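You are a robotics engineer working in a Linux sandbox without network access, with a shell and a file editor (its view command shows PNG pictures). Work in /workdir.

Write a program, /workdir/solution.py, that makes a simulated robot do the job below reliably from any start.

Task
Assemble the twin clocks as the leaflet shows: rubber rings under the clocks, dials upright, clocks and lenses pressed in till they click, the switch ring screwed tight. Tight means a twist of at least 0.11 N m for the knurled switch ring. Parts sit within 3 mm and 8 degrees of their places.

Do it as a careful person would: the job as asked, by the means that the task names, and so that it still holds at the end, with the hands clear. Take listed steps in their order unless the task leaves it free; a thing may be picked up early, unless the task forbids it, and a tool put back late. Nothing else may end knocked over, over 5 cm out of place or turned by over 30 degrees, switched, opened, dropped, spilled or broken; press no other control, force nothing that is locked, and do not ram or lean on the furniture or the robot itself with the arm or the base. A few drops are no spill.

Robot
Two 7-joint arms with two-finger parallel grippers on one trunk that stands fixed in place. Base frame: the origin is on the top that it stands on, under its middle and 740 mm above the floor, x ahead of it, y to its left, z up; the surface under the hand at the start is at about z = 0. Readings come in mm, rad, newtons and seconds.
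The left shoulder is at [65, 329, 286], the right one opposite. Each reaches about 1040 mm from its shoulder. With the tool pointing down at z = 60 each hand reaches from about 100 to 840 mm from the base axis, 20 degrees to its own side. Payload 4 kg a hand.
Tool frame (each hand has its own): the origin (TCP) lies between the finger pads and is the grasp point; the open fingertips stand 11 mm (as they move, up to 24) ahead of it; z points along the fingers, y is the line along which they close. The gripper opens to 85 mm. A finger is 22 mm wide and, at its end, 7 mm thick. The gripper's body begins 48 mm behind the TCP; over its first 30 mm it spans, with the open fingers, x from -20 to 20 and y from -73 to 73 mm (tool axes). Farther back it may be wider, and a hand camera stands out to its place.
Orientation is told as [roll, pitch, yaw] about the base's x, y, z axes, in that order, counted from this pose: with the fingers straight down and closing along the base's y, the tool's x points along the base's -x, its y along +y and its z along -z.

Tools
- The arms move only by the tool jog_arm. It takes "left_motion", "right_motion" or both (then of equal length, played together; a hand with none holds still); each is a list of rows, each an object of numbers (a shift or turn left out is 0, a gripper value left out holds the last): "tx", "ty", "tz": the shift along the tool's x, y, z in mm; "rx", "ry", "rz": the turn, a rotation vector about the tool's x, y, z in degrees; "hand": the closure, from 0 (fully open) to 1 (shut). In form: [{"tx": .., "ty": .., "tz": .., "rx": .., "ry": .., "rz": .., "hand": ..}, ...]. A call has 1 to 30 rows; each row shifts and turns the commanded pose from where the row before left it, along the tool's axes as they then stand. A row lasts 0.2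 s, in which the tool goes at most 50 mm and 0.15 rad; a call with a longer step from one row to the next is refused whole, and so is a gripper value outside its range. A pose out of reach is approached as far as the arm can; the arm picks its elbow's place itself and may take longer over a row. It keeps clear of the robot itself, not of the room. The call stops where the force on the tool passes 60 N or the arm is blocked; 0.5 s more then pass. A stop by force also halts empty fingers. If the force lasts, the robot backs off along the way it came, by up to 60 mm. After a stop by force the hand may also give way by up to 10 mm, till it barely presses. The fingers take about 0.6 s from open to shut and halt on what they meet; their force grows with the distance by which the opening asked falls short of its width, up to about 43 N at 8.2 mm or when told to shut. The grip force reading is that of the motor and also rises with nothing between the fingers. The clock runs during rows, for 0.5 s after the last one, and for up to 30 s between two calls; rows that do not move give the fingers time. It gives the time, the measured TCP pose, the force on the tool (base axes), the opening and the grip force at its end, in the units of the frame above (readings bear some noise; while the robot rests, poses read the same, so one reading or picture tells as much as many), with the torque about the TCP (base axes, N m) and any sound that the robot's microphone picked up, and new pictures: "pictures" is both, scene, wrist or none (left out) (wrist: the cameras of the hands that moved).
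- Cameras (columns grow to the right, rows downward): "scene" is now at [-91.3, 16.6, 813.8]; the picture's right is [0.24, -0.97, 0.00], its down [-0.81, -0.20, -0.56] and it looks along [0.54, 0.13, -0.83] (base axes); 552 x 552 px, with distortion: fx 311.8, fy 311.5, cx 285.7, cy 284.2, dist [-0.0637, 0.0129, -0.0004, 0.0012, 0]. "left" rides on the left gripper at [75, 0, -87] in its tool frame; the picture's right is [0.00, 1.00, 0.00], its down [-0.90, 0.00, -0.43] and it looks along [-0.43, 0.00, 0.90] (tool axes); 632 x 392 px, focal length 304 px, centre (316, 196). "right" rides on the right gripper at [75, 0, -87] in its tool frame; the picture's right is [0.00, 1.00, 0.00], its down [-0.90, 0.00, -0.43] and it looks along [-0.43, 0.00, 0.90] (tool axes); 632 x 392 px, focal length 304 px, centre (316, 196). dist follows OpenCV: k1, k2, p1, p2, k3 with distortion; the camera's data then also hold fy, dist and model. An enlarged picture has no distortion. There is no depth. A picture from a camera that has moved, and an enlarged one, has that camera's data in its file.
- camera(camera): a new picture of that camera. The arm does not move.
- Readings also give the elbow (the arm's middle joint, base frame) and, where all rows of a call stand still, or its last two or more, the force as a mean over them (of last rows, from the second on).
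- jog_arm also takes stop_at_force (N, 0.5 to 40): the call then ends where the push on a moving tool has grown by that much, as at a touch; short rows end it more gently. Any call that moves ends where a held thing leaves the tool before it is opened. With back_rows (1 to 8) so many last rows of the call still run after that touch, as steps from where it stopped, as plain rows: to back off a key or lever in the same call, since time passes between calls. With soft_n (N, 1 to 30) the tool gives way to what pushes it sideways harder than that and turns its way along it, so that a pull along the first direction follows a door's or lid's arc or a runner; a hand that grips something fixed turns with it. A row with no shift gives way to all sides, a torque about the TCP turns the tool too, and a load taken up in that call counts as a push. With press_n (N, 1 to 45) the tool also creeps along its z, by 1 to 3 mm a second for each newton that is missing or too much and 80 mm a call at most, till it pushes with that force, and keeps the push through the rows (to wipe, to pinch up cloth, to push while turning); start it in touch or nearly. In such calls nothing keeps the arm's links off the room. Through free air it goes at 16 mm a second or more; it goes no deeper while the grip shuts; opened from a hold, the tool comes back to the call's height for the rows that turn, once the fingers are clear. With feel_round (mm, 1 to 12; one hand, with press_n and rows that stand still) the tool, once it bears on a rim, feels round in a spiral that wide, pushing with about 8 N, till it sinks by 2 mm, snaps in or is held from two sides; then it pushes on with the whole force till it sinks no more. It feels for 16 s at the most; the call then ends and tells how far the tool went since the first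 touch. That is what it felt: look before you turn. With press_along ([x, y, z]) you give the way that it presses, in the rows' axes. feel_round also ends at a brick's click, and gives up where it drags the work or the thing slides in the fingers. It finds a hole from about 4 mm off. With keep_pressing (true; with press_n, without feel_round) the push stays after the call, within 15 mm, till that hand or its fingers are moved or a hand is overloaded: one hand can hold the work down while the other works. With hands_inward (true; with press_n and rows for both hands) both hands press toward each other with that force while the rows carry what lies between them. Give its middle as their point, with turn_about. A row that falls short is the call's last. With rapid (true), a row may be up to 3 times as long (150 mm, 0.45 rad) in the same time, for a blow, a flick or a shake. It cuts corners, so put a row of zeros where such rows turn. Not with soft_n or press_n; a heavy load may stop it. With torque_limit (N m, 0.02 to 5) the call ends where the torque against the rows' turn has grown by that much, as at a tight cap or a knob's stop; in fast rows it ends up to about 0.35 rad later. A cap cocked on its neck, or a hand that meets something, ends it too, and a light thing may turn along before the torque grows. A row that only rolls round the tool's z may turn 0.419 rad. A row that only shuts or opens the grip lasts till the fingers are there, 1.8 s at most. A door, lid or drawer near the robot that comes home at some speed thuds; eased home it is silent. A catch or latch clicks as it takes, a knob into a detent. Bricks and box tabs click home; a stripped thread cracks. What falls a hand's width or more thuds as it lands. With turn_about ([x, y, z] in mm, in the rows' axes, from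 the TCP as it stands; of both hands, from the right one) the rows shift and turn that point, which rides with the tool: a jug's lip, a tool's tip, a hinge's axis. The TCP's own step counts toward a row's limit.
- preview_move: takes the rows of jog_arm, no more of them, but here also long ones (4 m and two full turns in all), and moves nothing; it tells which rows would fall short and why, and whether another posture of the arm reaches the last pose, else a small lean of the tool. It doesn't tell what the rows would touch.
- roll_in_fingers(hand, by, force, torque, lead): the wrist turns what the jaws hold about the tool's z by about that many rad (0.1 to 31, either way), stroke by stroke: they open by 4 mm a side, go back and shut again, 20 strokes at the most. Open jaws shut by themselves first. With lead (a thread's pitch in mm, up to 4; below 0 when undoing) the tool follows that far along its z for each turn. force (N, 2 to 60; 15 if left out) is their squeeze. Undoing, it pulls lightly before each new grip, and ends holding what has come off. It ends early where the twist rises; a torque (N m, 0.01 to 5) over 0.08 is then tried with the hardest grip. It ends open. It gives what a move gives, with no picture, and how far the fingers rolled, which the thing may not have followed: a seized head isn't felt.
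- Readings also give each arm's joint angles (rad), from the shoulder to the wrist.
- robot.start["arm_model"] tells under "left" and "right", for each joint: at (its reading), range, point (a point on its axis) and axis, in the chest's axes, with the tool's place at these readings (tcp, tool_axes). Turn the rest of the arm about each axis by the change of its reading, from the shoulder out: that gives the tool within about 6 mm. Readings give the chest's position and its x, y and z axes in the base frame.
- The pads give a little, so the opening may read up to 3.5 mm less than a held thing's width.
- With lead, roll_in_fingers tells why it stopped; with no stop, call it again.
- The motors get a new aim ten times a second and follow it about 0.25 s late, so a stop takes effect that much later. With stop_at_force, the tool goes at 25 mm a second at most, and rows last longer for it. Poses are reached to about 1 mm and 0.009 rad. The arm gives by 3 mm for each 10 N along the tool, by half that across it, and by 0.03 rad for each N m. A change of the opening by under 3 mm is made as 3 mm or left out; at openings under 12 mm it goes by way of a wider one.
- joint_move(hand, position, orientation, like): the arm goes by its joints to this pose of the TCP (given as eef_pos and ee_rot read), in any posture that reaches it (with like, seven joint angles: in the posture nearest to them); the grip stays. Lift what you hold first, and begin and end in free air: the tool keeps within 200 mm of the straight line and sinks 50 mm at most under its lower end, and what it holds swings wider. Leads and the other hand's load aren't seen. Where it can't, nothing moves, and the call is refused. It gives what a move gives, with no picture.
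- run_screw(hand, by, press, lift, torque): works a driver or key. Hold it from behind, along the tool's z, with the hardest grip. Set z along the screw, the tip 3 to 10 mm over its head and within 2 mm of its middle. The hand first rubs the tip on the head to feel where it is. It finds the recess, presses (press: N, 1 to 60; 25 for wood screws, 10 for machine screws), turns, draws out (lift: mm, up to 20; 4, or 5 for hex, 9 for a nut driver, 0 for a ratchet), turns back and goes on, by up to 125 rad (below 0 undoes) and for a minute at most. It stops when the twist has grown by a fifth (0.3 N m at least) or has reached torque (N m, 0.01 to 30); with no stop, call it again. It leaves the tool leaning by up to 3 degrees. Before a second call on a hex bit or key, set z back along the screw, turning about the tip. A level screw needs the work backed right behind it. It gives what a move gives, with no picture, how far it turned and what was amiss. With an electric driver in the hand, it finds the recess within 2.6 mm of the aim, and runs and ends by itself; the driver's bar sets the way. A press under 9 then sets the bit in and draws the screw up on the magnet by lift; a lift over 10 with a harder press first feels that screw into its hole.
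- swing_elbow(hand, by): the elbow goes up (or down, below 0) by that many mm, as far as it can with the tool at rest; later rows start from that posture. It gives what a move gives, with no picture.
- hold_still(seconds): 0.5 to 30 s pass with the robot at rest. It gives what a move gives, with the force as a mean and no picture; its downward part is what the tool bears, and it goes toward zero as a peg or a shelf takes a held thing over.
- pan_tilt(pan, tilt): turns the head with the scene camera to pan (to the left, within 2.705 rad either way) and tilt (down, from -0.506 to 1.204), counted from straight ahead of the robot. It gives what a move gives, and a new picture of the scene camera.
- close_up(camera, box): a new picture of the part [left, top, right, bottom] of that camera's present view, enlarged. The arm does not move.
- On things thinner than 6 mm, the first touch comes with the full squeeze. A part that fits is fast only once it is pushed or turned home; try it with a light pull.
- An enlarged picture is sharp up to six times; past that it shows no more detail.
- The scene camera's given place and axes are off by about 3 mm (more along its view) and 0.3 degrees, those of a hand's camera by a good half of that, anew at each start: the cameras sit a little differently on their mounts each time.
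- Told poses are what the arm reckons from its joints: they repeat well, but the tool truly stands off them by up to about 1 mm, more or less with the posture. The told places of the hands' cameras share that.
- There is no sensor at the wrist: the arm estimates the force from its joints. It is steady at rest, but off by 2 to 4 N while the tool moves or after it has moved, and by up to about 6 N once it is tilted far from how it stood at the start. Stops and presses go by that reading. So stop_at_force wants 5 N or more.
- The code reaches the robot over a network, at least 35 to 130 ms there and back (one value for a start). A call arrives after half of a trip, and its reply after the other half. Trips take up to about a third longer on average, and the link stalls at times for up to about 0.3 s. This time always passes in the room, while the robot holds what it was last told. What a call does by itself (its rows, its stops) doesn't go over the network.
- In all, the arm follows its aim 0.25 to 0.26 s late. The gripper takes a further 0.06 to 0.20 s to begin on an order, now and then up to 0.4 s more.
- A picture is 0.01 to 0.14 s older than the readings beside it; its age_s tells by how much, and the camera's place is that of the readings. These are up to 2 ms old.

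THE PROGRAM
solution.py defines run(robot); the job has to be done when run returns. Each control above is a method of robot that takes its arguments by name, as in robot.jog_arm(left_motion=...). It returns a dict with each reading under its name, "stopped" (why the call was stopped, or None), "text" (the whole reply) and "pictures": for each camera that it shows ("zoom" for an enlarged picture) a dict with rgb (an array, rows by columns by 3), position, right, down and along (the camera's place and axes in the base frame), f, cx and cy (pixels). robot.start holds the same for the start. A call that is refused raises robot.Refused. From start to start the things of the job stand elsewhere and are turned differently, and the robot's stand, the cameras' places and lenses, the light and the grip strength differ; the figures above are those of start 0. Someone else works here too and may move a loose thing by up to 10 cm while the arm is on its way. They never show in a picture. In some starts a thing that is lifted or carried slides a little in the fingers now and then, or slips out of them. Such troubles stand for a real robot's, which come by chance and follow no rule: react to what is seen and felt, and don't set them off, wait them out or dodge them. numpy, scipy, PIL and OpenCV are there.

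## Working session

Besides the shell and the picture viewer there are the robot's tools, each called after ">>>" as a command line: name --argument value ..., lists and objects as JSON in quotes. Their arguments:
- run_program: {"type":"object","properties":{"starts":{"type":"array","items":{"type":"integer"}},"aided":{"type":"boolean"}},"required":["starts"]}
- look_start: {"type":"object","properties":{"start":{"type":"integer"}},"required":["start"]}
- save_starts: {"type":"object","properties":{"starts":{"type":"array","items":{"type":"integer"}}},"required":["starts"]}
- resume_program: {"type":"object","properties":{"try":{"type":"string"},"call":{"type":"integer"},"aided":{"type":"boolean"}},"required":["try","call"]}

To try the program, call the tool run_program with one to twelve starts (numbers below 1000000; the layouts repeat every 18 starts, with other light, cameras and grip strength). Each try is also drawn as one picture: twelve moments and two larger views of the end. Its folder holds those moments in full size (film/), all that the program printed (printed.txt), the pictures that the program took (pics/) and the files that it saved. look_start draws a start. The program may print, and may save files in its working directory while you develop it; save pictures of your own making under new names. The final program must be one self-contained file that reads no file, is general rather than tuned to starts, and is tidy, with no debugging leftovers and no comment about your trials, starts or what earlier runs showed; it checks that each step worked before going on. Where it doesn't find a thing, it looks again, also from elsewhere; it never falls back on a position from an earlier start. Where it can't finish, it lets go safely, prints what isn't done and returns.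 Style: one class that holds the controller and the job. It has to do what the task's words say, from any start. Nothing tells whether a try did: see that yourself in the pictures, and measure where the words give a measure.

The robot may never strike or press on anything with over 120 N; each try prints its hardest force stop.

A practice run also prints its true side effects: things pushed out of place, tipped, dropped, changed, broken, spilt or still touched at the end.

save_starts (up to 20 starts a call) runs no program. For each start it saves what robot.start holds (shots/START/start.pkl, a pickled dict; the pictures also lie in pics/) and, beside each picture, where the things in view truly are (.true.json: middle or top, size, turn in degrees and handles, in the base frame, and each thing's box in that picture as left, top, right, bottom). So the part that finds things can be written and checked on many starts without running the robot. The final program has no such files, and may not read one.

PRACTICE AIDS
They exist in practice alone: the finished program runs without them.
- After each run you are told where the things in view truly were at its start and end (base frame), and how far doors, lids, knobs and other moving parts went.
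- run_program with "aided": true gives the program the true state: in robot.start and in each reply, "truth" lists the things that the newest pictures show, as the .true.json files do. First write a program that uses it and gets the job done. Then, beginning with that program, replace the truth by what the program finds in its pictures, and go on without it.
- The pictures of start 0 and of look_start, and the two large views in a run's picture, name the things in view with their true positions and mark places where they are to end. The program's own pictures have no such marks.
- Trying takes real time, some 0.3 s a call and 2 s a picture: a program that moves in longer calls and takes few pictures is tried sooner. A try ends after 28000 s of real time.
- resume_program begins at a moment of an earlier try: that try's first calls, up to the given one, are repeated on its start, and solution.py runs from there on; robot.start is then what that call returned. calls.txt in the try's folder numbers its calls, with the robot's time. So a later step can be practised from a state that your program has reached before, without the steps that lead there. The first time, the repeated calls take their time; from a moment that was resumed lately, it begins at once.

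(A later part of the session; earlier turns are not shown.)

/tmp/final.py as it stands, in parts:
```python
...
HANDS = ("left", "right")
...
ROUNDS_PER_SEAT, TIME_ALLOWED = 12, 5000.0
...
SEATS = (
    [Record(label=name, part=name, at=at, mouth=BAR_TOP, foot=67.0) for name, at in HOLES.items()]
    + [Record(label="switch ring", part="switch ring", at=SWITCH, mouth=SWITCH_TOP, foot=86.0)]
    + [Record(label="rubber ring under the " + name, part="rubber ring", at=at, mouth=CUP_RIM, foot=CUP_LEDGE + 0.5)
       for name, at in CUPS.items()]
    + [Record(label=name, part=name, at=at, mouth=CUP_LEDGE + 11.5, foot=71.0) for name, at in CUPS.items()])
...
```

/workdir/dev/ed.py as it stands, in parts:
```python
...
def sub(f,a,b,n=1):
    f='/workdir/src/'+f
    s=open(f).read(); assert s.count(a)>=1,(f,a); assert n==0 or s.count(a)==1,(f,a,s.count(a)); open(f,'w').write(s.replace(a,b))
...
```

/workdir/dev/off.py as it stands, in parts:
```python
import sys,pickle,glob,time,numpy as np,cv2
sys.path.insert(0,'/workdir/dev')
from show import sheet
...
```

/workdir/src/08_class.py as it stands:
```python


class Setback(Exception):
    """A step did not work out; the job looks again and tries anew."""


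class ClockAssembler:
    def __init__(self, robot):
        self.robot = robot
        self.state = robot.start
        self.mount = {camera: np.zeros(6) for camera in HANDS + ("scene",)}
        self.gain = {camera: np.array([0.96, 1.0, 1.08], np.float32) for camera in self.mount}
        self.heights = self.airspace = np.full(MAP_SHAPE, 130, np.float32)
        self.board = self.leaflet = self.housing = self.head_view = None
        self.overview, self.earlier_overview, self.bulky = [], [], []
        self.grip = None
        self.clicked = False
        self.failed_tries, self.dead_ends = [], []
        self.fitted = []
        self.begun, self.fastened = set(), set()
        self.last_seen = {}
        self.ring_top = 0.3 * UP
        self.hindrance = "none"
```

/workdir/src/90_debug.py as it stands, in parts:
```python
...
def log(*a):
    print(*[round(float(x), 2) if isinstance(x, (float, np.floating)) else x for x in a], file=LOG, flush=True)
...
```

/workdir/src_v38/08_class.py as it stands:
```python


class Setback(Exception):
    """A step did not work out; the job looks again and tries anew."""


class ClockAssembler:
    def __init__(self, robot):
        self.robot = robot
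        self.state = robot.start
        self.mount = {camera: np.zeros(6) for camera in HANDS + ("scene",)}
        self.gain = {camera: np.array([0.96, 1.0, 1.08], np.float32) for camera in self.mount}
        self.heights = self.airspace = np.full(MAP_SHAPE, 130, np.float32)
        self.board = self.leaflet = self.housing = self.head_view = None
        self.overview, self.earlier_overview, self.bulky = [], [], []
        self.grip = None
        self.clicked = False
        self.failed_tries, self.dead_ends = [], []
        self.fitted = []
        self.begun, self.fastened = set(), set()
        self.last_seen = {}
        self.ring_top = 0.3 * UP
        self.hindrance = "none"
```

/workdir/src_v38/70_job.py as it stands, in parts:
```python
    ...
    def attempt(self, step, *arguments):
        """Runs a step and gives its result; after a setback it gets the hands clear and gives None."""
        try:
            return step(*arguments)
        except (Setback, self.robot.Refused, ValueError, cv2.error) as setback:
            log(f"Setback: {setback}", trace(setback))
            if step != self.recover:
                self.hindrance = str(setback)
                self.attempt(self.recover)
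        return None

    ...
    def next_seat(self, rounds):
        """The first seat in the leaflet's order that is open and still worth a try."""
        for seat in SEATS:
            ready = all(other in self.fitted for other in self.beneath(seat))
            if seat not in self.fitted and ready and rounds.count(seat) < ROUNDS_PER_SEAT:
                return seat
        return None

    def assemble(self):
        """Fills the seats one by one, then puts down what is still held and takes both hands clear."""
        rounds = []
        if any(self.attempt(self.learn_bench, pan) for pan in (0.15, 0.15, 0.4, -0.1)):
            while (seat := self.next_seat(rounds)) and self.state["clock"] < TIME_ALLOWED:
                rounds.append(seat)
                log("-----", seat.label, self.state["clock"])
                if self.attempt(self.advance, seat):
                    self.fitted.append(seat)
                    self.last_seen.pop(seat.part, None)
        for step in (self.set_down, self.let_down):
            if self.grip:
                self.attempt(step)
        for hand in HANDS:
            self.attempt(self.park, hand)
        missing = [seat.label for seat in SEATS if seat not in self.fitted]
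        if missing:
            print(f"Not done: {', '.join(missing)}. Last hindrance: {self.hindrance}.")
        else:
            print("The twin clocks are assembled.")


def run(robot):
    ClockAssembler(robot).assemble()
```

View /workdir/v/a.png

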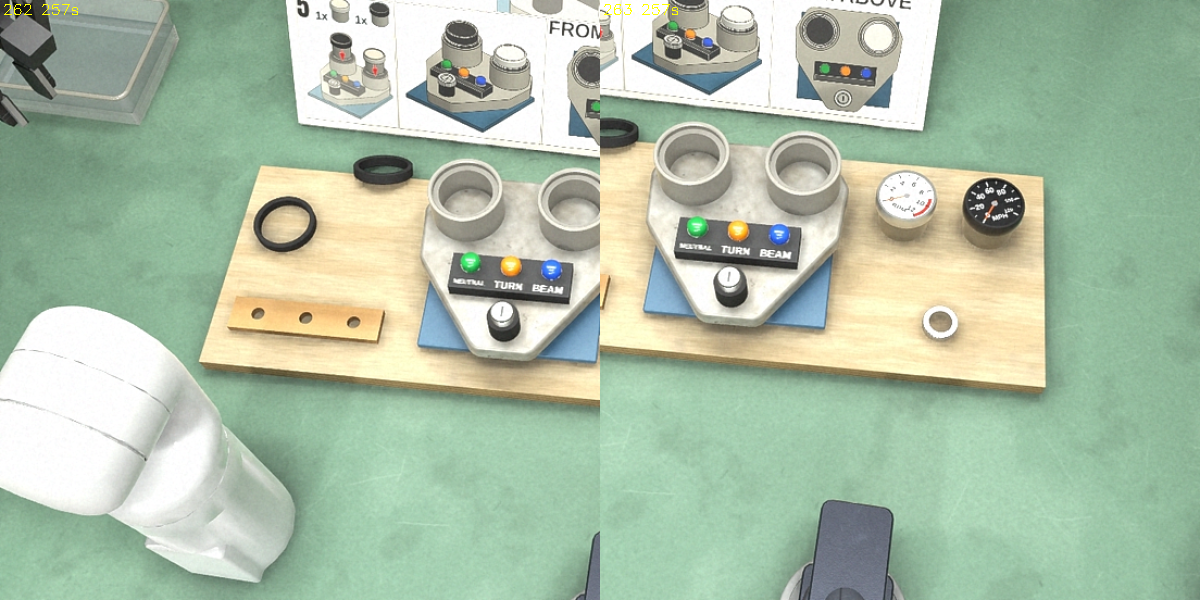

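```bash
cd /workdir && cp -r src src_v41 && python - <<'E'
import sys
sys.path.insert(0,'/workdir/dev')
from ed import sub
sub('08_class.py','''        self.hindrance = "none"
''','''        self.in_work, self.hindrances = SEATS, {}
''')
sub('70_job.py','''                self.hindrance = str(setback)
''','''                self.hindrances.update({seat.label: str(setback) for seat in self.in_work})
''')
s=open('/workdir/src/70_job.py').read()
a=s.index('    def assemble(self):'); b=s.index('\n\ndef run(robot)')
new='''    def fill_seats(self):
        rounds = []
        self.hindrances.clear()
        while (seat := self.next_seat(rounds)) and self.state["clock"] < TIME_ALLOWED:
            rounds.append(seat)
            self.in_work = [seat]
            log("-----", seat.label, self.state["clock"])
            if self.attempt(self.advance, seat):
                self.fitted.append(seat)
                self.last_seen.pop(seat.part, None)

    def assemble(self):
        """Fills the seats one by one, then puts down what is still held and takes both hands clear."""
        if any(self.attempt(self.learn_bench, pan) for pan in (0.15, 0.15, 0.4, -0.1)):
            self.fill_seats()
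        self.in_work = []
        for step in (self.set_down, self.let_down):
            if self.grip:
                self.attempt(step)
        for hand in HANDS:
            self.attempt(self.park, hand)
        missing = [seat.label for seat in SEATS if seat not in self.fitted]
        for label in missing:
            print(f"Not done: the {label}. Last hindrance: {self.hindrances.get(label, 'none')}.")
        if not missing:
            print("The twin clocks are assembled.")
'''
open('/workdir/src/70_job.py','w').write(s[:a]+new+s[b:])
E
python final.py && diff final_v41.py solution.py; grep -n hindrance src/90_debug.py; python - <<'E'
import sys; sys.path.insert(0,'/workdir')
import solution as S
class R:
    class Refused(Exception): pass
    start={'clock':0.0}
def make(bench_ok):
    c=S.ClockAssembler(R())
    def learn(pan):
        if not bench_ok: raise S.Setback("the housing is not to be seen")
        return True
    def adv(seat):
        if seat.label=='blue lens': raise S.Setback("no blue lens is to be seen")
        if seat.label=='white clock' and not getattr(c,'once',0):
            c.once=1; raise S.Setback("slipped")
        return True
    c.learn_bench=learn; c.advance=adv; c.recover=lambda:None; c.park=lambda h:None
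    c.assemble()
make(True); print('--'); make(False)
E
rm -rf /workdir/__pycache__; sed -n '520,800p' solution.py
```

```text
1998 lines; long: []
debug left: []
attrs never read: set()
259c259
<         self.hindrance = "none"
---
>         self.in_work, self.hindrances = SEATS, {}
1950c1950
<                 self.hindrance = str(setback)
---
>                 self.hindrances.update({seat.label: str(setback) for seat in self.in_work})
1969a1970,1979
>     def fill_seats(self):
>         rounds = []
>         self.hindrances.clear()
>         while (seat := self.next_seat(rounds)) and self.state["clock"] < TIME_ALLOWED:
>             rounds.append(seat)
>             self.in_work = [seat]
>             if self.attempt(self.advance, seat):
>                 self.fitted.append(seat)
>                 self.last_seen.pop(seat.part, None)
> 
1972d1981
<         rounds = []
1974,1978c1983,1984
<             while (seat := self.next_seat(rounds)) and self.state["clock"] < TIME_ALLOWED:
<                 rounds.append(seat)
<                 if self.attempt(self.advance, seat):
<                     self.fitted.append(seat)
<                     self.last_seen.pop(seat.part, None)
---
>             self.fill_seats()
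>         self.in_work = []
1985,1987c1991,1993
<         if missing:
<             print(f"Not done: {', '.join(missing)}. Last hindrance: {self.hindrance}.")
<         else:
---
>         for label in missing:
>             print(f"Not done: the {label}. Last hindrance: {self.hindrances.get(label, 'none')}.")
>         if not missing:
Not done: the blue lens. Last hindrance: no blue lens is to be seen.
--
Not done: the green lens. Last hindrance: the housing is not to be seen.
Not done: the orange lens. Last hindrance: the housing is not to be seen.
Not done: the blue lens. Last hindrance: the housing is not to be seen.
Not done: the switch ring. Last hindrance: the housing is not to be seen.
Not done: the rubber ring under the black clock. Last hindrance: the housing is not to be seen.
Not done: the rubber ring under the white clock. Last hindrance: the housing is not to be seen.
Not done: the black clock. Last hindrance: the housing is not to be seen.
Not done: the white clock. Last hindrance: the housing is not to be seen.
        goal = (PARKING[hand], turn(UP, SIDE[hand] * 70 * DEG) @ TOOL_DOWN)
        if np.linalg.norm(self.pose(hand)[0] - goal[0]) > 30:
            if max(self.state[hand + "_joint angles"][:2]) < 0:
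                self.change_posture(hand, goal)
            if not self.travel(hand, *goal):
                position = self.pose(hand)[0]
                self.move(hand, [OPEN_LANE, position[1], max(position[2], 200)])

    def use(self, hand):
        """Clears the bench for one hand."""
        self.park("left" if hand == "right" else "right")

    # --------------------------------------------------------------- cameras

    def view(self, camera, picture):
        """A picture with its camera's place, corrected by what is known of the mount."""
        image = np.ascontiguousarray(picture["rgb"])
        focal, centre = float(picture["f"]), np.array([picture["cx"], picture["cy"]]) - 0.5
        if picture.get("dist") is not None:
            lens = np.array([[focal, 0, centre[0]], [0, picture.get("fy", focal), centre[1]], [0, 0, 1]])
            ideal = np.array([[focal, 0, centre[0]], [0, focal, centre[1]], [0, 0, 1]])
            image = cv2.undistort(image, lens, np.array(picture["dist"], float), None, ideal)
        axes = np.column_stack([picture["right"], picture["down"], picture["along"]])
        view = Record(camera=camera, image=image, focal=focal, centre=centre, seen=np.ones(image.shape[:2], np.float32),
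                      told=(np.array(picture["position"], float), axes), aim=np.eye(3))
        self.remount(view, self.mount[camera])
        if camera not in HANDS:
            return view
        position, rotation = self.pose(camera)
        return self.masked(view, [finger @ rotation.T + position for finger in self.finger_hulls(self.width(camera))])

    def masked(self, view, bodies):
        """A view without what lies within the outlines of some convex bodies."""
        view = Record(**{**vars(view), "seen": view.seen.copy()})
        for points in bodies:
            pixels = np.clip(self.project(view, points), -1e5, 1e5).round().astype(np.int32)
            cv2.fillConvexPoly(view.seen, cv2.convexHull(pixels), 0)
        return view

    @staticmethod
    def remount(view, mount):
        position, axes = view.told
        view.position, view.axes = position + axes @ mount[:3], axes @ cv2.Rodrigues(mount[3:])[0] @ view.aim
        return view

    @staticmethod
    def project(view, points):
        local = (points - view.position) @ view.axes
        return local[..., :2] / np.maximum(local[..., 2:], 1e-3) * view.focal + view.centre

    @staticmethod
    def rays(view, pixels):
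        flat = (np.asarray(pixels, float) - view.centre) / view.focal
        return unit(np.concatenate([flat, np.ones_like(flat[..., :1])], -1) @ view.axes.T)

    def on_level(self, view, pixels, z):
        rays = self.rays(view, pixels)
        return view.position + rays * (z - view.position[2]) / np.minimum(rays[..., 2:], -1e-3)

    def picture(self, camera):
        return self.view(camera, self.robot.camera(camera=camera)["pictures"][camera])

    def enlarged(self, camera, box):
        reply = self.robot.close_up(camera=camera, box=[int(round(edge)) for edge in box])
        return self.view(camera, reply["pictures"]["zoom"])

    @staticmethod
    def hand_pixel(pose, point):
        """Where a point shows in the picture of a hand at this pose, and how far off it is."""
        position, rotation = pose
        local = (rotation @ CAMERA_AXES).T @ (point - position - rotation @ CAMERA_AT)
        return local[:2] / max(local[2], 1e-3) * CAMERA_FOCAL + CAMERA_SIZE / 2, local[2]

    def close_up(self, hand, point, radius):
        pixel, depth = self.hand_pixel(self.pose(hand), point)
        half = CAMERA_SIZE / 2 * np.clip(radius / max(depth, 1) * CAMERA_FOCAL / (CAMERA_SIZE[1] / 2), 0.2, 1)
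        pixel = np.clip(pixel, half, CAMERA_SIZE - half)
        return self.enlarged(hand, np.r_[pixel - half, pixel + half])

    def in_sight(self, eye, point, radius):
        """Whether nothing on the map stands between an eye and a point."""
        length = np.linalg.norm(eye - point)
        samples = point + np.linspace(radius + 3, length, 40)[:, None] * (eye - point) / length
        return bool((samples[:, 2] > self.height_at(samples)).all())

    def viewpoints(self, hand, point, radius, distance, unlike=()):
        """Tool poses that show a point clear of the fingers, from new directions, the nearest first."""
        here, turned = self.pose(hand)
        yaw = np.arctan2(-turned[1, 0], -turned[0, 0])
        points = self.tool_points(self.width(hand))
        options = []
        for bearing, slant, far in itertools.product(np.arange(12) * 30 * DEG, (18 * DEG, 33 * DEG), (1, 1.35)):
            outward = heading(bearing) * np.sin(slant) + UP * np.cos(slant)
            eye = point + outward * distance * far
            spread = min([angle_between(outward, other.position - point) for other in unlike], default=1.0)
            if spread < 28 * DEG or not self.in_sight(eye, point, radius):
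                continue
            hampered = not self.in_sight(eye, point, 9)
            for spin, pitch in itertools.product(np.arange(-3, 5) * 45 * DEG, (0, 22 * DEG)):
                rotation = turn(UP, yaw + spin) @ turn([0, 1, 0], pitch) @ TOOL_DOWN
                position = eye - rotation @ CAMERA_AT
                (u, v), depth = self.hand_pixel((position, rotation), point)
                size = radius / max(depth, 1) * CAMERA_FOCAL
                if abs(u - CAMERA_SIZE[0] / 2) + size < 270 and size + 5 < v < 232 - size:
                    cost = (np.linalg.norm(position - here) / 150 + abs(spin) + 2 * pitch + 5 * (far - 1)
                            + 4 * (hampered - min(spread, 50 * DEG)))
                    options.append((cost, position, rotation))
        for _, position, rotation in sorted(options, key=lambda option: option[0]):
            if (self.reach_margin(hand, position, rotation) > 15 and self.headroom([(position, rotation)]) > 0
                    and self.clearance([(position, rotation)], points, self.airspace) > HEADWAY):
                yield position, rotation

    def look_at(self, hand, point, radius, unlike=()):
        """An enlarged picture of a point from a new direction, in a list that is empty if there is none."""
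        for count, pose in enumerate(itertools.islice(self.viewpoints(hand, point, radius, 200, unlike), 14)):
            if self.travel(hand, *pose, insist=count % 5 == 4):
                return [self.close_up(hand, point, radius)]
        return []

    # ---------------------------------------------------------------- vision

    def balance(self, views):
        """Sets a camera's colour gains: roughly by the green mat, then by the wood of the board."""
        camera = views[0].camera
        bench = lattice(*(np.arange(low, high, 3) for low, high in BENCH_AREA.T), [BOARD_TOP])
        colours = np.vstack([sample(view.image, self.project(view, bench)) for view in views])
        mat = colours[(np.log(colours + 1.0) @ [-0.5, 1, -0.5] > 0.14) & (colours[:, 1] > 50)]
        if len(mat) > 300:
            self.gain[camera] = (MAT / np.median(mat, 0)).astype(np.float32)
        wood = colours[self.shade(Record(camera=camera, image=colours[:, None]), "wood").ravel() > 0.9]
        if len(wood) > 300:
            self.gain[camera] = (WOOD / np.median(wood, 0)).astype(np.float32)

    def log_colour(self, view):
        """Balanced colours on a log scale; glare that fills all three channels stays white."""
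        gain = self.gain[view.camera]
        return np.log(np.minimum(view.image * gain, 250 * gain.min()) + np.float32(12))

    def shade(self, view, name):
        """How surely, from 0 to 1, each pixel has a certain shade."""
        red, green, blue = cv2.split(self.log_colour(view))
        warm, cold = red - green, blue - green
        light = np.maximum(np.maximum(red, green), blue)
        dark = ramp(light, np.log(95), np.log(65))
        plain = ramp(np.maximum(np.abs(warm + 0.02) * 0.8, np.abs(cold + 0.2 * warm)), 0.105, 0.06)
        wood = ramp(warm, -0.04, 0.02) * ramp(cold, -0.07, -0.11) * ramp(red - blue, 0.9, 0.7) * (1 - dark)
        mat = ramp(warm, -0.08, -0.14) * ramp(np.minimum(-warm, -cold), 0.45, 0.33) * ramp(cold, 0.1, 0.03)
        colours = {"green": ramp(np.minimum(-warm, -cold), 0.25, 0.45), "blue": ramp(cold, 0.35, 0.55),
                   "orange": ramp(red - blue, 0.75, 1.05) * ramp(warm, 0.15, 0.3)}
        return {
            "dark": dark * ramp(np.hypot(warm, cold), 0.3, 0.18),
            "dim": ramp(light, np.log(130), np.log(100)) * ramp(np.hypot(warm, cold), 0.2, 0.12),
            "metal": 0.5 + 0.5 * plain,
            "chrome": 0.5 + 0.5 * plain,
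            "grey": plain * ramp(light, np.log(60), np.log(80)),
            "wood": wood,
            "taken": 1 - np.maximum(wood, mat),
            "colourless": 1 - np.maximum.reduce([wood, mat, *colours.values()]),
            **colours,
        }[name]

    def redrawn(self, view, point, half_size, grain, along=None):
        """A view turned to a point or to a direction, centred on the point, at so many mm a pixel."""
        along = unit(point - view.position) if along is None else along
        aim = swing(UP, view.axes.T @ along)
        new = Record(camera=view.camera, told=view.told, aim=view.aim @ aim, grain=grain, centre=np.zeros(2),
                     position=view.position, axes=view.axes @ aim, focal=(point - view.position) @ along / grain)
        size = 2 * int(half_size / grain) + 1
        new.centre = size // 2 - self.project(new, point)
        source, target = (np.array([[v.focal, 0, v.centre[0]], [0, v.focal, v.centre[1]], [0, 0, 1]])
                          for v in (view, new))
        warp = target @ aim.T @ np.linalg.inv(source)
        smooth = cv2.GaussianBlur(view.image.astype(np.float32), None, max(0.5 * view.focal / new.focal, 0.7))
        new.image = cv2.warpPerspective(smooth, warp, (size, size), borderMode=cv2.BORDER_REPLICATE)
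        new.seen = cv2.warpPerspective(view.seen, warp, (size, size))
        return new

    def features(self, view, shades, blur):
        """Edges by their doubled direction, then the wanted shades, as layers of one picture."""
        colour = self.log_colour(view)
        across, down = (cv2.Sobel(colour, -1, *order) / 4 for order in ((1, 0), (0, 1)))
        strength = np.sqrt((across ** 2 + down ** 2).sum(-1)) + 1e-6
        weight = (1 - np.exp(-(strength / 0.2) ** 1.5)) / strength ** 2
        layers = [weight * (across ** 2 - down ** 2).sum(-1), weight * 2 * (across * down).sum(-1)]
        layers += [2 * self.shade(view, name) - 1 for name in shades]
        stack = np.dstack(layers) * view.seen[..., None]
        return cv2.GaussianBlur(stack.astype(np.float32), None, blur)

    def edge_normals(self, view, points, tangents):
        pixels = self.project(view, points)
        step = self.project(view, points + 0.1 * tangents) - pixels
        return pixels, unit(step[:, ::-1] * [1, -1] + 1e-12), np.linalg.norm(step, axis=1) * 10 * view.grain

    def pattern(self, view, edges, patches):
        """Pixels, with weights for the layers of the features, for some edges and shaded patches."""
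        pixels, normals, lengths = self.edge_normals(view, *edges[:2])
        weights = np.zeros((len(pixels), 2 + len(patches)))
        weights[:, 0], weights[:, 1] = normals[:, 0] ** 2 - normals[:, 1] ** 2, 2 * normals[:, 0] * normals[:, 1]
        weights *= (edges[2] * lengths / lengths.sum())[:, None]
        for layer, (points, shares) in enumerate(patches, 2):
            pixels = np.vstack([pixels, self.project(view, points)])
            weights = np.vstack([weights, np.outer(shares, np.arange(weights.shape[1]) == layer)])
        return pixels, weights

    def votes(self, view, features, pattern, anchor, places):
        """How well a pattern, made for a thing at an anchor, fits with the thing at other places."""
        offsets = (pattern[0] - self.project(view, anchor)).round().astype(int)
        half = np.abs(offsets).max()
        kernel = np.zeros((2 * half + 1, 2 * half + 1, features.shape[2]), np.float32)
        np.add.at(kernel, (offsets[:, 1] + half, offsets[:, 0] + half), pattern[1])
        padded = cv2.copyMakeBorder(features, *[half] * 4, cv2.BORDER_CONSTANT)
        return sample(cv2.matchTemplate(padded, kernel, cv2.TM_CCORR), self.project(view, places))

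    def nearest_edges(self, view, points, tangents, reach):
        """For points on a model's edges: where the picture has its edge, and how clear that is."""
        pixels, normals, _ = self.edge_normals(view, points, tangents)
        steps = np.arange(-round(reach / view.grain) - 1, round(reach / view.grain) + 1.1, 0.5)
        line = pixels[:, None] + normals[:, None] * steps[:, None]
        colour = sample(self.log_colour(view), line)
        seen = sample(view.seen, line).min(1) > 0.99
        contrast = np.linalg.norm(colour[:, 4:] - colour[:, :-4], axis=2)
        peak = np.zeros_like(contrast)
        peak[:, 1:-1] = (contrast[:, 1:-1] >= np.maximum(contrast[:, 2:], contrast[:, :-2])) * contrast[:, 1:-1]
        best = (np.sqrt(peak) * (1 - 0.6 * (steps[2:-2] / steps[-1]) ** 2)).argmax(1)
        clear = ramp(peak[np.arange(len(best)), best], 0.04, 0.16) * seen
        return pixels + normals * steps[2:-2][best, None], normals, clear, seen

    def fit_edges(self, views, model, values, reaches, slack):
        """Draws a model's edges onto those of the pictures; `slack` is how far each value may be expected to go.

        model(view, values, edges) gives the view as the values correct it, and the edges' points and tangents
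        in the room; it picks the edges anew when they are None, and gives them back as its last result.
        """
        start = values = np.array(values, float)
        for reach in reaches:
            misses, slopes, clear, in_view = [], [], [], 0
            for view in views:
                corrected, points, tangents, edges = model(view, values, None)
                found, normals, clarity, seen = self.nearest_edges(corrected, points, tangents, reach)
                miss = [((self.project(*model(view, values + nudge, edges)[:2]) - found) * normals).sum(1) * view.grain
                        for nudge in np.vstack([0 * values, np.diag(slack) * 1e-3])]
                misses.append(miss[0])
                slopes.append((np.array(miss[1:]) - miss[0]).T * 1e3)
                clear.append(clarity)
                in_view += seen.sum()
            misses, slopes, clear = map(np.concatenate, (misses, slopes, clear))
            left = misses
            for _ in range(4):
                weights = clear / (1 + (left / (0.3 * reach)) ** 2) * 150 * len(views) / len(misses)
                change = -np.linalg.solve((slopes.T * weights) @ slopes + np.eye(len(values)),
                                          (slopes.T * weights) @ misses + (values - start) / slack)
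                left = misses + slopes @ change
            values = values + change * slack
        return values, float(clear @ (np.abs(left) < 0.5 * reach) / max(in_view, len(clear) / 8))

    # ----------------------------------------------------------------- bench

    @staticmethod
    def placed(place, points):
        """Points of a thing that stands flat at (x, y, heading), in the room."""
        return np.asarray(points, float) @ cv2.Rodrigues(UP * place[2])[0].T + [place[0], place[1], 0]

    def spot_flat(self, views, model, around, span, headings, grain):
        """The best (x, y, heading) for a flat-standing thing near a point, with its score."""
        points = model.edges[0]
        anchor = np.r_[around[:2], points[:, 2].mean()]
        size = np.linalg.norm(points[:, :2], axis=1).max() + span + 20
        steps = np.arange(-span, span + 1, grain)
        places = anchor + lattice(steps, steps, [0])
        scores = np.zeros((len(headings), len(places)))
        for view in views:
            view = self.redrawn(view, anchor, size, grain, -UP)
            features = self.features(view, model.shades, 1.2)
            for row, angle in zip(scores, headings):
                place = (*anchor[:2], angle)
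                edges = (self.placed(place, points), self.placed((0, 0, angle), model.edges[1]), 1.5)
                patches = [(self.placed(place, patch), shares) for patch, shares in model.patches]
                row += self.votes(view, features, self.pattern(view, edges, patches), anchor, places) / len(views)
        row, column = np.unravel_index(scores.argmax(), scores.shape)
        return np.r_[places[column, :2], headings[row]], float(scores.max())
```

```bash
cd /workdir && cp solution.py final_v43.py; python -c "print(77004%18)"
```

```text
0
```

>>> run_program --starts '[77004,77005,77006,77007,77008,77009,77010,77011,77012]'

```text
start 77004: the program ran to its end; ended at 579 s after 379 calls; force stops 0; side effects: none; picture: runs/043_start77004/film.png
truly, at the start (base frame, mm): clock housing middle [319.0, 150.0, 59.0], turned -90.0 degrees; rubber mounting ring middle [411.0, 402.0, 24.0], turned 107.0 degrees; rubber mounting ring middle [361.0, 293.0, 24.0], turned -90.0 degrees; green lamp lens middle [261.0, 340.0, 30.0], turned -90.0 degrees; orange lamp lens middle [326.0, 361.0, 30.0], turned 124.0 degrees; black speedometer middle [345.0, -94.0, 42.0], turned -141.0 degrees; white rev counter middle [366.0, 5.0, 42.0], turned -115.0 degrees; knurled switch ring middle [266.0, -30.0, 23.0], turned -90.0 degrees; clock parts board middle [321.0, 150.0, 13.0], turned -90.0 degrees; clocks leaflet middle [580.0, 183.0, 133.0], turned -88.0 degrees; water tub middle [516.0, 650.0, 28.0], turned -90.0 degrees
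truly, at the end (base frame, mm): clock housing middle [318.0, 151.0, 59.0], turned -89.0 degrees; rubber mounting ring middle [369.0, 101.0, 100.0], turned 78.0 degrees; rubber mounting ring middle [367.0, 201.0, 100.0], turned -82.0 degrees; green lamp lens middle [302.0, 187.0, 79.0], turned -149.0 degrees; orange lamp lens middle [302.0, 151.0, 79.0], turned -145.0 degrees; blue lamp lens middle [303.0, 115.0, 79.0], turned -90.0 degrees; black speedometer middle [368.0, 201.0, 95.0], turned -89.0 degrees; white rev counter middle [369.0, 102.0, 95.0], turned -89.0 degrees; knurled switch ring middle [251.0, 150.0, 91.0], turned -119.0 degrees; yellow duster middle [359.0, -393.0, 22.0], its own corners [[418.0, -370.0, 5.0], [465.0, -434.0, 17.0], [309.0, -335.0, 43.0], [354.0, -303.0, 1.0]], 20% lying open; water tub middle [516.0, 650.0, 28.0], turned -90.0 degrees; clock parts board middle [321.0, 150.0, 13.0], turned -90.0 degrees; clocks leaflet middle [580.0, 183.0, 133.0], turned -88.0 degrees
The twin clocks are assembled.

start 77005: the program ran to its end; ended at 552 s after 458 calls; force stops 0; side effects: none; picture: runs/043_start77005/film.png
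truly, at the start (base frame, mm): clock housing middle [319.0, 50.0, 59.0], turned -90.0 degrees; rubber mounting ring middle [317.0, 300.0, 24.0], turned -7.0 degrees; rubber mounting ring middle [405.0, 210.0, 24.0], turned 53.0 degrees; green lamp lens middle [261.0, 240.0, 30.0], turned -90.0 degrees; orange lamp lens middle [330.0, 212.0, 30.0], turned 90.0 degrees; blue lamp lens middle [175.0, 286.0, 12.0], turned -112.0 degrees; black speedometer middle [371.0, -194.0, 42.0], turned 28.0 degrees; white rev counter middle [366.0, -95.0, 42.0], turned -115.0 degrees; knurled switch ring middle [266.0, -130.0, 23.0], turned -90.0 degrees; clocks leaflet middle [592.0, 95.0, 133.0], turned -91.0 degrees; clock parts board middle [321.0, 50.0, 13.0], turned -90.0 degrees
truly, at the end (base frame, mm): clock housing middle [319.0, 50.0, 59.0], turned -90.0 degrees; rubber mounting ring middle [369.0, 101.0, 100.0], turned -36.0 degrees; rubber mounting ring middle [370.0, 0.0, 100.0], turned -74.0 degrees; green lamp lens middle [303.0, 86.0, 79.0], turned 135.0 degrees; orange lamp lens middle [303.0, 50.0, 79.0], turned 18.0 degrees; blue lamp lens middle [303.0, 14.0, 79.0], turned -112.0 degrees; black speedometer middle [369.0, 100.0, 95.0], turned -90.0 degrees; white rev counter middle [369.0, 0.0, 95.0], turned -90.0 degrees; knurled switch ring middle [252.0, 50.0, 91.0], turned -58.0 degrees; yellow duster middle [359.0, -493.0, 22.0], its own corners [[418.0, -470.0, 5.0], [465.0, -534.0, 17.0], [309.0, -435.0, 43.0], [354.0, -403.0, 1.0]], 20% lying open; water tub middle [516.0, 550.0, 28.0], turned -90.0 degrees
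The twin clocks are assembled.

start 77006: the program ran to its end; ended at 580 s after 368 calls; force stops 0; side effects: none; picture: runs/043_start77006/film.png
truly, at the start (base frame, mm): clock housing middle [319.0, 50.0, 59.0], turned -90.0 degrees; rubber mounting ring middle [361.0, 285.0, 24.0], turned -90.0 degrees; rubber mounting ring middle [361.0, 193.0, 24.0], turned -90.0 degrees; green lamp lens middle [195.0, 220.0, 9.0], turned 99.0 degrees; orange lamp lens middle [193.0, 191.0, 9.0], turned -89.0 degrees; blue lamp lens middle [261.0, 285.0, 30.0], turned -90.0 degrees; black speedometer middle [410.0, -200.0, 42.0], turned 141.0 degrees; white rev counter middle [415.0, -94.0, 42.0], turned 116.0 degrees; knurled switch ring middle [266.0, -130.0, 23.0], turned -90.0 degrees; clock parts board middle [321.0, 50.0, 13.0], turned -90.0 degrees; clocks leaflet middle [598.0, 56.0, 133.0], turned -95.0 degrees
truly, at the end (base frame, mm): clock housing middle [319.0, 50.0, 59.0], turned -90.0 degrees; rubber mounting ring middle [369.0, 100.0, 100.0], turned -89.0 degrees; rubber mounting ring middle [369.0, 0.0, 100.0], turned -88.0 degrees; green lamp lens middle [303.0, 86.0, 79.0], turned 144.0 degrees; orange lamp lens middle [303.0, 50.0, 79.0], turned 88.0 degrees; blue lamp lens middle [303.0, 14.0, 79.0], turned -120.0 degrees; black speedometer middle [369.0, 100.0, 95.0], turned -89.0 degrees; white rev counter middle [369.0, 0.0, 95.0], turned -90.0 degrees; knurled switch ring middle [252.0, 50.0, 91.0], turned -60.0 degrees; yellow duster middle [359.0, -493.0, 22.0], its own corners [[418.0, -470.0, 5.0], [465.0, -534.0, 17.0], [309.0, -435.0, 43.0], [354.0, -403.0, 1.0]], 20% lying open; water tub middle [516.0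, 550.0, 28.0], turned -90.0 degrees
The twin clocks are assembled.

start 77007: the program ran to its end; ended at 497 s after 338 calls; force stops 0; side effects: none; picture: runs/043_start77007/film.png
truly, at the start (base frame, mm): clock housing middle [319.0, 150.0, 59.0], turned -90.0 degrees; rubber mounting ring middle [361.0, 385.0, 24.0], turned -90.0 degrees; rubber mounting ring middle [361.0, 293.0, 24.0], turned -90.0 degrees; green lamp lens middle [222.0, 316.0, 30.0], turned -88.0 degrees; orange lamp lens middle [295.0, 329.0, 30.0], turned 93.0 degrees; blue lamp lens middle [214.0, 387.0, 30.0], turned 89.0 degrees; black speedometer middle [394.0, -95.0, 42.0], turned -53.0 degrees; white rev counter middle [413.0, 6.0, 42.0], turned 3.0 degrees; knurled switch ring middle [266.0, -30.0, 23.0], turned -90.0 degrees; water tub middle [516.0, 650.0, 28.0], turned -90.0 degrees; clocks leaflet middle [574.0, 182.0, 133.0], turned -90.0 degrees; clock parts board middle [321.0, 150.0, 13.0], turned -90.0 degrees
truly, at the end (base frame, mm): clock housing middle [319.0, 150.0, 59.0], turned -90.0 degrees; rubber mounting ring middle [369.0, 100.0, 100.0], turned -146.0 degrees; rubber mounting ring middle [369.0, 200.0, 100.0], turned -89.0 degrees; green lamp lens middle [303.0, 186.0, 79.0], turned -150.0 degrees; orange lamp lens middle [303.0, 150.0, 79.0], turned 92.0 degrees; blue lamp lens middle [303.0, 114.0, 79.0], turned 151.0 degrees; black speedometer middle [369.0, 200.0, 95.0], turned -90.0 degrees; white rev counter middle [369.0, 100.0, 95.0], turned -91.0 degrees; knurled switch ring middle [252.0, 150.0, 91.0], turned -89.0 degrees; yellow duster middle [359.0, -393.0, 22.0], its own corners [[418.0, -370.0, 5.0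], [465.0, -434.0, 17.0], [309.0, -335.0, 43.0], [354.0, -303.0, 1.0]], 20% lying open; water tub middle [516.0, 650.0, 28.0], turned -90.0 degrees; clock parts board middle [321.0, 150.0, 13.0], turned -90.0 degrees; clocks leaflet middle [574.0, 182.0, 133.0], turned -90.0 degrees
The twin clocks are assembled.

start 77008: the program ran to its end; ended at 454 s after 308 calls; force stops 0; side effects: none; picture: runs/043_start77008/film.png
truly, at the start (base frame, mm): clock housing middle [319.0, 0.0, 59.0], turned -90.0 degrees; rubber mounting ring middle [399.0, 237.0, 24.0], turned 86.0 degrees; rubber mounting ring middle [361.0, 143.0, 24.0], turned -90.0 degrees; green lamp lens middle [300.0, 169.0, 30.0], turned -172.0 degrees; orange lamp lens middle [216.0, 192.0, 30.0], turned 150.0 degrees; blue lamp lens middle [261.0, 235.0, 30.0], turned -90.0 degrees; black speedometer middle [343.0, -250.0, 42.0], turned 154.0 degrees; white rev counter middle [366.0, -145.0, 42.0], turned -115.0 degrees; knurled switch ring middle [266.0, -180.0, 23.0], turned -90.0 degrees; clocks leaflet middle [564.0, -71.0, 133.0], turned -86.0 degrees; clock parts board middle [321.0, 0.0, 13.0], turned -90.0 degrees
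truly, at the end (base frame, mm): clock housing middle [319.0, 0.0, 59.0], turned -90.0 degrees; rubber mounting ring middle [368.0, 50.0, 100.0], turned 90.0 degrees; rubber mounting ring middle [369.0, -50.0, 100.0], turned -88.0 degrees; green lamp lens middle [303.0, 36.0, 79.0], turned 54.0 degrees; orange lamp lens middle [303.0, 0.0, 79.0], turned 58.0 degrees; blue lamp lens middle [303.0, -36.0, 79.0], turned -87.0 degrees; black speedometer middle [369.0, 50.0, 95.0], turned -90.0 degrees; white rev counter middle [369.0, -50.0, 95.0], turned -90.0 degrees; knurled switch ring middle [252.0, 0.0, 91.0], turned -59.0 degrees; yellow duster middle [359.0, -543.0, 22.0], its own corners [[418.0, -520.0, 5.0], [465.0, -584.0, 17.0], [309.0, -485.0, 43.0], [354.0, -453.0, 1.0]], 20% lying open; water tub middle [516.0, 500.0, 28.0], turned -90.0 degrees
The twin clocks are assembled.

start 77009: the program ran to its end; ended at 478 s after 333 calls; force stops 0; side effects: none; picture: runs/043_start77009/film.png
truly, at the start (base frame, mm): clock housing middle [319.0, 50.0, 59.0], turned -90.0 degrees; rubber mounting ring middle [381.0, 292.0, 24.0], turned -78.0 degrees; rubber mounting ring middle [361.0, 193.0, 24.0], turned -90.0 degrees; green lamp lens middle [216.0, 229.0, 30.0], turned 87.0 degrees; orange lamp lens middle [289.0, 195.0, 30.0], turned -173.0 degrees; blue lamp lens middle [261.0, 285.0, 30.0], turned -90.0 degrees; black speedometer middle [348.0, -189.0, 42.0], turned -102.0 degrees; white rev counter middle [428.0, -112.0, 42.0], turned -13.0 degrees; knurled switch ring middle [266.0, -130.0, 23.0], turned -90.0 degrees; clocks leaflet middle [589.0, 55.0, 133.0], turned -93.0 degrees; clock parts board middle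 [321.0, 50.0, 13.0], turned -90.0 degrees; water tub middle [516.0, 550.0, 28.0], turned -90.0 degrees
truly, at the end (base frame, mm): clock housing middle [319.0, 50.0, 59.0], turned -90.0 degrees; rubber mounting ring middle [369.0, 100.0, 100.0], turned -78.0 degrees; rubber mounting ring middle [370.0, 0.0, 100.0], turned -85.0 degrees; green lamp lens middle [304.0, 86.0, 79.0], turned -48.0 degrees; orange lamp lens middle [303.0, 50.0, 79.0], turned 127.0 degrees; blue lamp lens middle [303.0, 14.0, 79.0], turned -90.0 degrees; black speedometer middle [370.0, 100.0, 95.0], turned -90.0 degrees; white rev counter middle [369.0, 0.0, 95.0], turned -90.0 degrees; knurled switch ring middle [252.0, 51.0, 91.0], turned -61.0 degrees; yellow duster middle [359.0, -493.0, 22.0], its own corners [[418.0, -470.0, 5.0], [465.0, -534.0, 17.0], [309.0, -435.0, 43.0], [354.0, -403.0, 1.0]], 20% lying open; water tub middle [516.0, 550.0, 28.0], turned -90.0 degrees
The twin clocks are assembled.

start 77010: the program ran to its end; ended at 731 s after 504 calls; force stops 0; side effects: none; picture: runs/043_start77010/film.png
truly, at the start (base frame, mm): clock housing middle [294.0, 35.0, 59.0], turned 75.0 degrees; rubber mounting ring middle [339.0, 280.0, 24.0], turned 149.0 degrees; rubber mounting ring middle [384.0, 197.0, 24.0], turned 177.0 degrees; green lamp lens middle [223.0, 245.0, 30.0], turned -92.0 degrees; orange lamp lens middle [222.0, 200.0, 30.0], turned -92.0 degrees; blue lamp lens middle [131.0, 287.0, 12.0], turned -123.0 degrees; black speedometer middle [229.0, -195.0, 42.0], turned 13.0 degrees; white rev counter middle [424.0, -163.0, 27.0], turned 92.0 degrees; knurled switch ring middle [217.0, -125.0, 23.0], turned -92.0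 degrees; clock parts board middle [277.0, 53.0, 13.0], turned -92.0 degrees; clocks leaflet middle [549.0, 162.0, 133.0], turned -85.0 degrees
truly, at the end (base frame, mm): clock housing middle [295.0, 35.0, 59.0], turned 75.0 degrees; rubber mounting ring middle [234.0, -1.0, 100.0], turned -121.0 degrees; rubber mounting ring middle [260.0, 96.0, 100.0], turned 180.0 degrees; green lamp lens middle [302.0, -4.0, 79.0], turned -48.0 degrees; orange lamp lens middle [311.0, 31.0, 79.0], turned -37.0 degrees; blue lamp lens middle [320.0, 65.0, 79.0], turned -79.0 degrees; black speedometer middle [234.0, -1.0, 95.0], turned 74.0 degrees; white rev counter middle [260.0, 96.0, 95.0], turned 75.0 degrees; knurled switch ring middle [360.0, 18.0, 91.0], turned -91.0 degrees; yellow duster middle [309.0, -493.0, 22.0], its own corners [[368.0, -470.0, 5.0], [415.0, -534.0, 17.0], [259.0, -435.0, 43.0], [304.0, -403.0, 1.0]], 20% lying open; water tub middle [466.0, 550.0, 28.0], turned -90.0 degrees
The twin clocks are assembled.

start 77011: the program ran to its end; ended at 630 s after 423 calls; force stops 0; side effects: none; picture: runs/043_start77011/film.png
truly, at the start (base frame, mm): clock housing middle [319.0, 100.0, 59.0], turned -90.0 degrees; rubber mounting ring middle [425.0, 341.0, 24.0], turned 117.0 degrees; rubber mounting ring middle [361.0, 243.0, 24.0], turned -90.0 degrees; green lamp lens middle [309.0, 344.0, 30.0], turned -165.0 degrees; orange lamp lens middle [296.0, 303.0, 30.0], turned 44.0 degrees; blue lamp lens middle [199.0, 301.0, 12.0], turned -140.0 degrees; black speedometer middle [309.0, -148.0, 42.0], turned 80.0 degrees; white rev counter middle [464.0, -44.0, 30.0], turned 160.0 degrees; knurled switch ring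 middle [266.0, -80.0, 23.0], turned -90.0 degrees; clocks leaflet middle [586.0, 104.0, 133.0], turned -89.0 degrees; clock parts board middle [321.0, 100.0, 13.0], turned -90.0 degrees
truly, at the end (base frame, mm): clock housing middle [319.0, 100.0, 59.0], turned -90.0 degrees; rubber mounting ring middle [370.0, 50.0, 100.0], turned 88.0 degrees; rubber mounting ring middle [369.0, 150.0, 100.0], turned -93.0 degrees; green lamp lens middle [303.0, 136.0, 79.0], turned -136.0 degrees; orange lamp lens middle [303.0, 100.0, 79.0], turned 15.0 degrees; blue lamp lens middle [303.0, 64.0, 79.0], turned 118.0 degrees; black speedometer middle [369.0, 150.0, 95.0], turned -90.0 degrees; white rev counter middle [369.0, 50.0, 95.0], turned -89.0 degrees; knurled switch ring middle [252.0, 100.0, 91.0], turned -89.0 degrees; yellow duster middle [359.0, -443.0, 22.0], its own corners [[418.0, -420.0, 5.0], [465.0, -484.0, 17.0], [309.0, -385.0, 43.0], [354.0, -353.0, 1.0]], 20% lying open; water tub middle [516.0, 600.0, 28.0], turned -90.0 degrees
The twin clocks are assembled.

start 77012: the program ran to its end; ended at 497 s after 345 calls; force stops 0; side effects: none; picture: runs/043_start77012/film.png
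truly, at the start (base frame, mm): clock housing middle [267.0, 62.0, 59.0], turned -85.0 degrees; rubber mounting ring middle [255.0, 310.0, 24.0], turned -40.0 degrees; rubber mounting ring middle [370.0, 245.0, 21.0], turned 9.0 degrees; green lamp lens middle [261.0, 226.0, 30.0], turned 154.0 degrees; orange lamp lens middle [135.0, 194.0, 12.0], turned -130.0 degrees; blue lamp lens middle [149.0, 258.0, 30.0], turned -58.0 degrees; black speedometer middle [306.0, -187.0, 42.0], turned 23.0 degrees; white rev counter middle [326.0, -79.0, 42.0], turned -110.0 degrees; knurled switch ring middle [229.0, -122.0, 23.0], turned -85.0 degrees; clocks leaflet middle [537.0, 73.0, 133.0], turned -85.0 degrees; clock parts board middle [269.0, 62.0, 13.0], turned -85.0 degrees
truly, at the end (base frame, mm): clock housing middle [267.0, 62.0, 59.0], turned -85.0 degrees; rubber mounting ring middle [313.0, 116.0, 100.0], turned -70.0 degrees; rubber mounting ring middle [321.0, 16.0, 100.0], turned 137.0 degrees; green lamp lens middle [248.0, 97.0, 79.0], turned 63.0 degrees; orange lamp lens middle [251.0, 61.0, 79.0], turned -132.0 degrees; blue lamp lens middle [254.0, 25.0, 79.0], turned -59.0 degrees; black speedometer middle [313.0, 116.0, 95.0], turned -85.0 degrees; white rev counter middle [321.0, 16.0, 95.0], turned -85.0 degrees; knurled switch ring middle [201.0, 57.0, 91.0], turned -58.0 degrees; yellow duster middle [309.0, -443.0, 22.0], its own corners [[368.0, -420.0, 5.0], [415.0, -484.0, 17.0], [259.0, -385.0, 43.0], [304.0, -353.0, 1.0]], 20% lying open; water tub middle [466.0, 600.0, 28.0], turned -90.0 degrees
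The twin clocks are assembled.
```

```bash
cd /workdir; for d in runs/043_*; do echo $d $(grep hold_still $d/calls.txt | tr '\n' ';'); done
```

```text
runs/043_start77004
runs/043_start77005 293 376.4 s hold_still;348 442.1 s hold_still;368 464.6 s hold_still;
runs/043_start77006
runs/043_start77007
runs/043_start77008
runs/043_start77009
runs/043_start77010 49 65.3 s hold_still;135 189.9 s hold_still;
runs/043_start77011
runs/043_start77012
```

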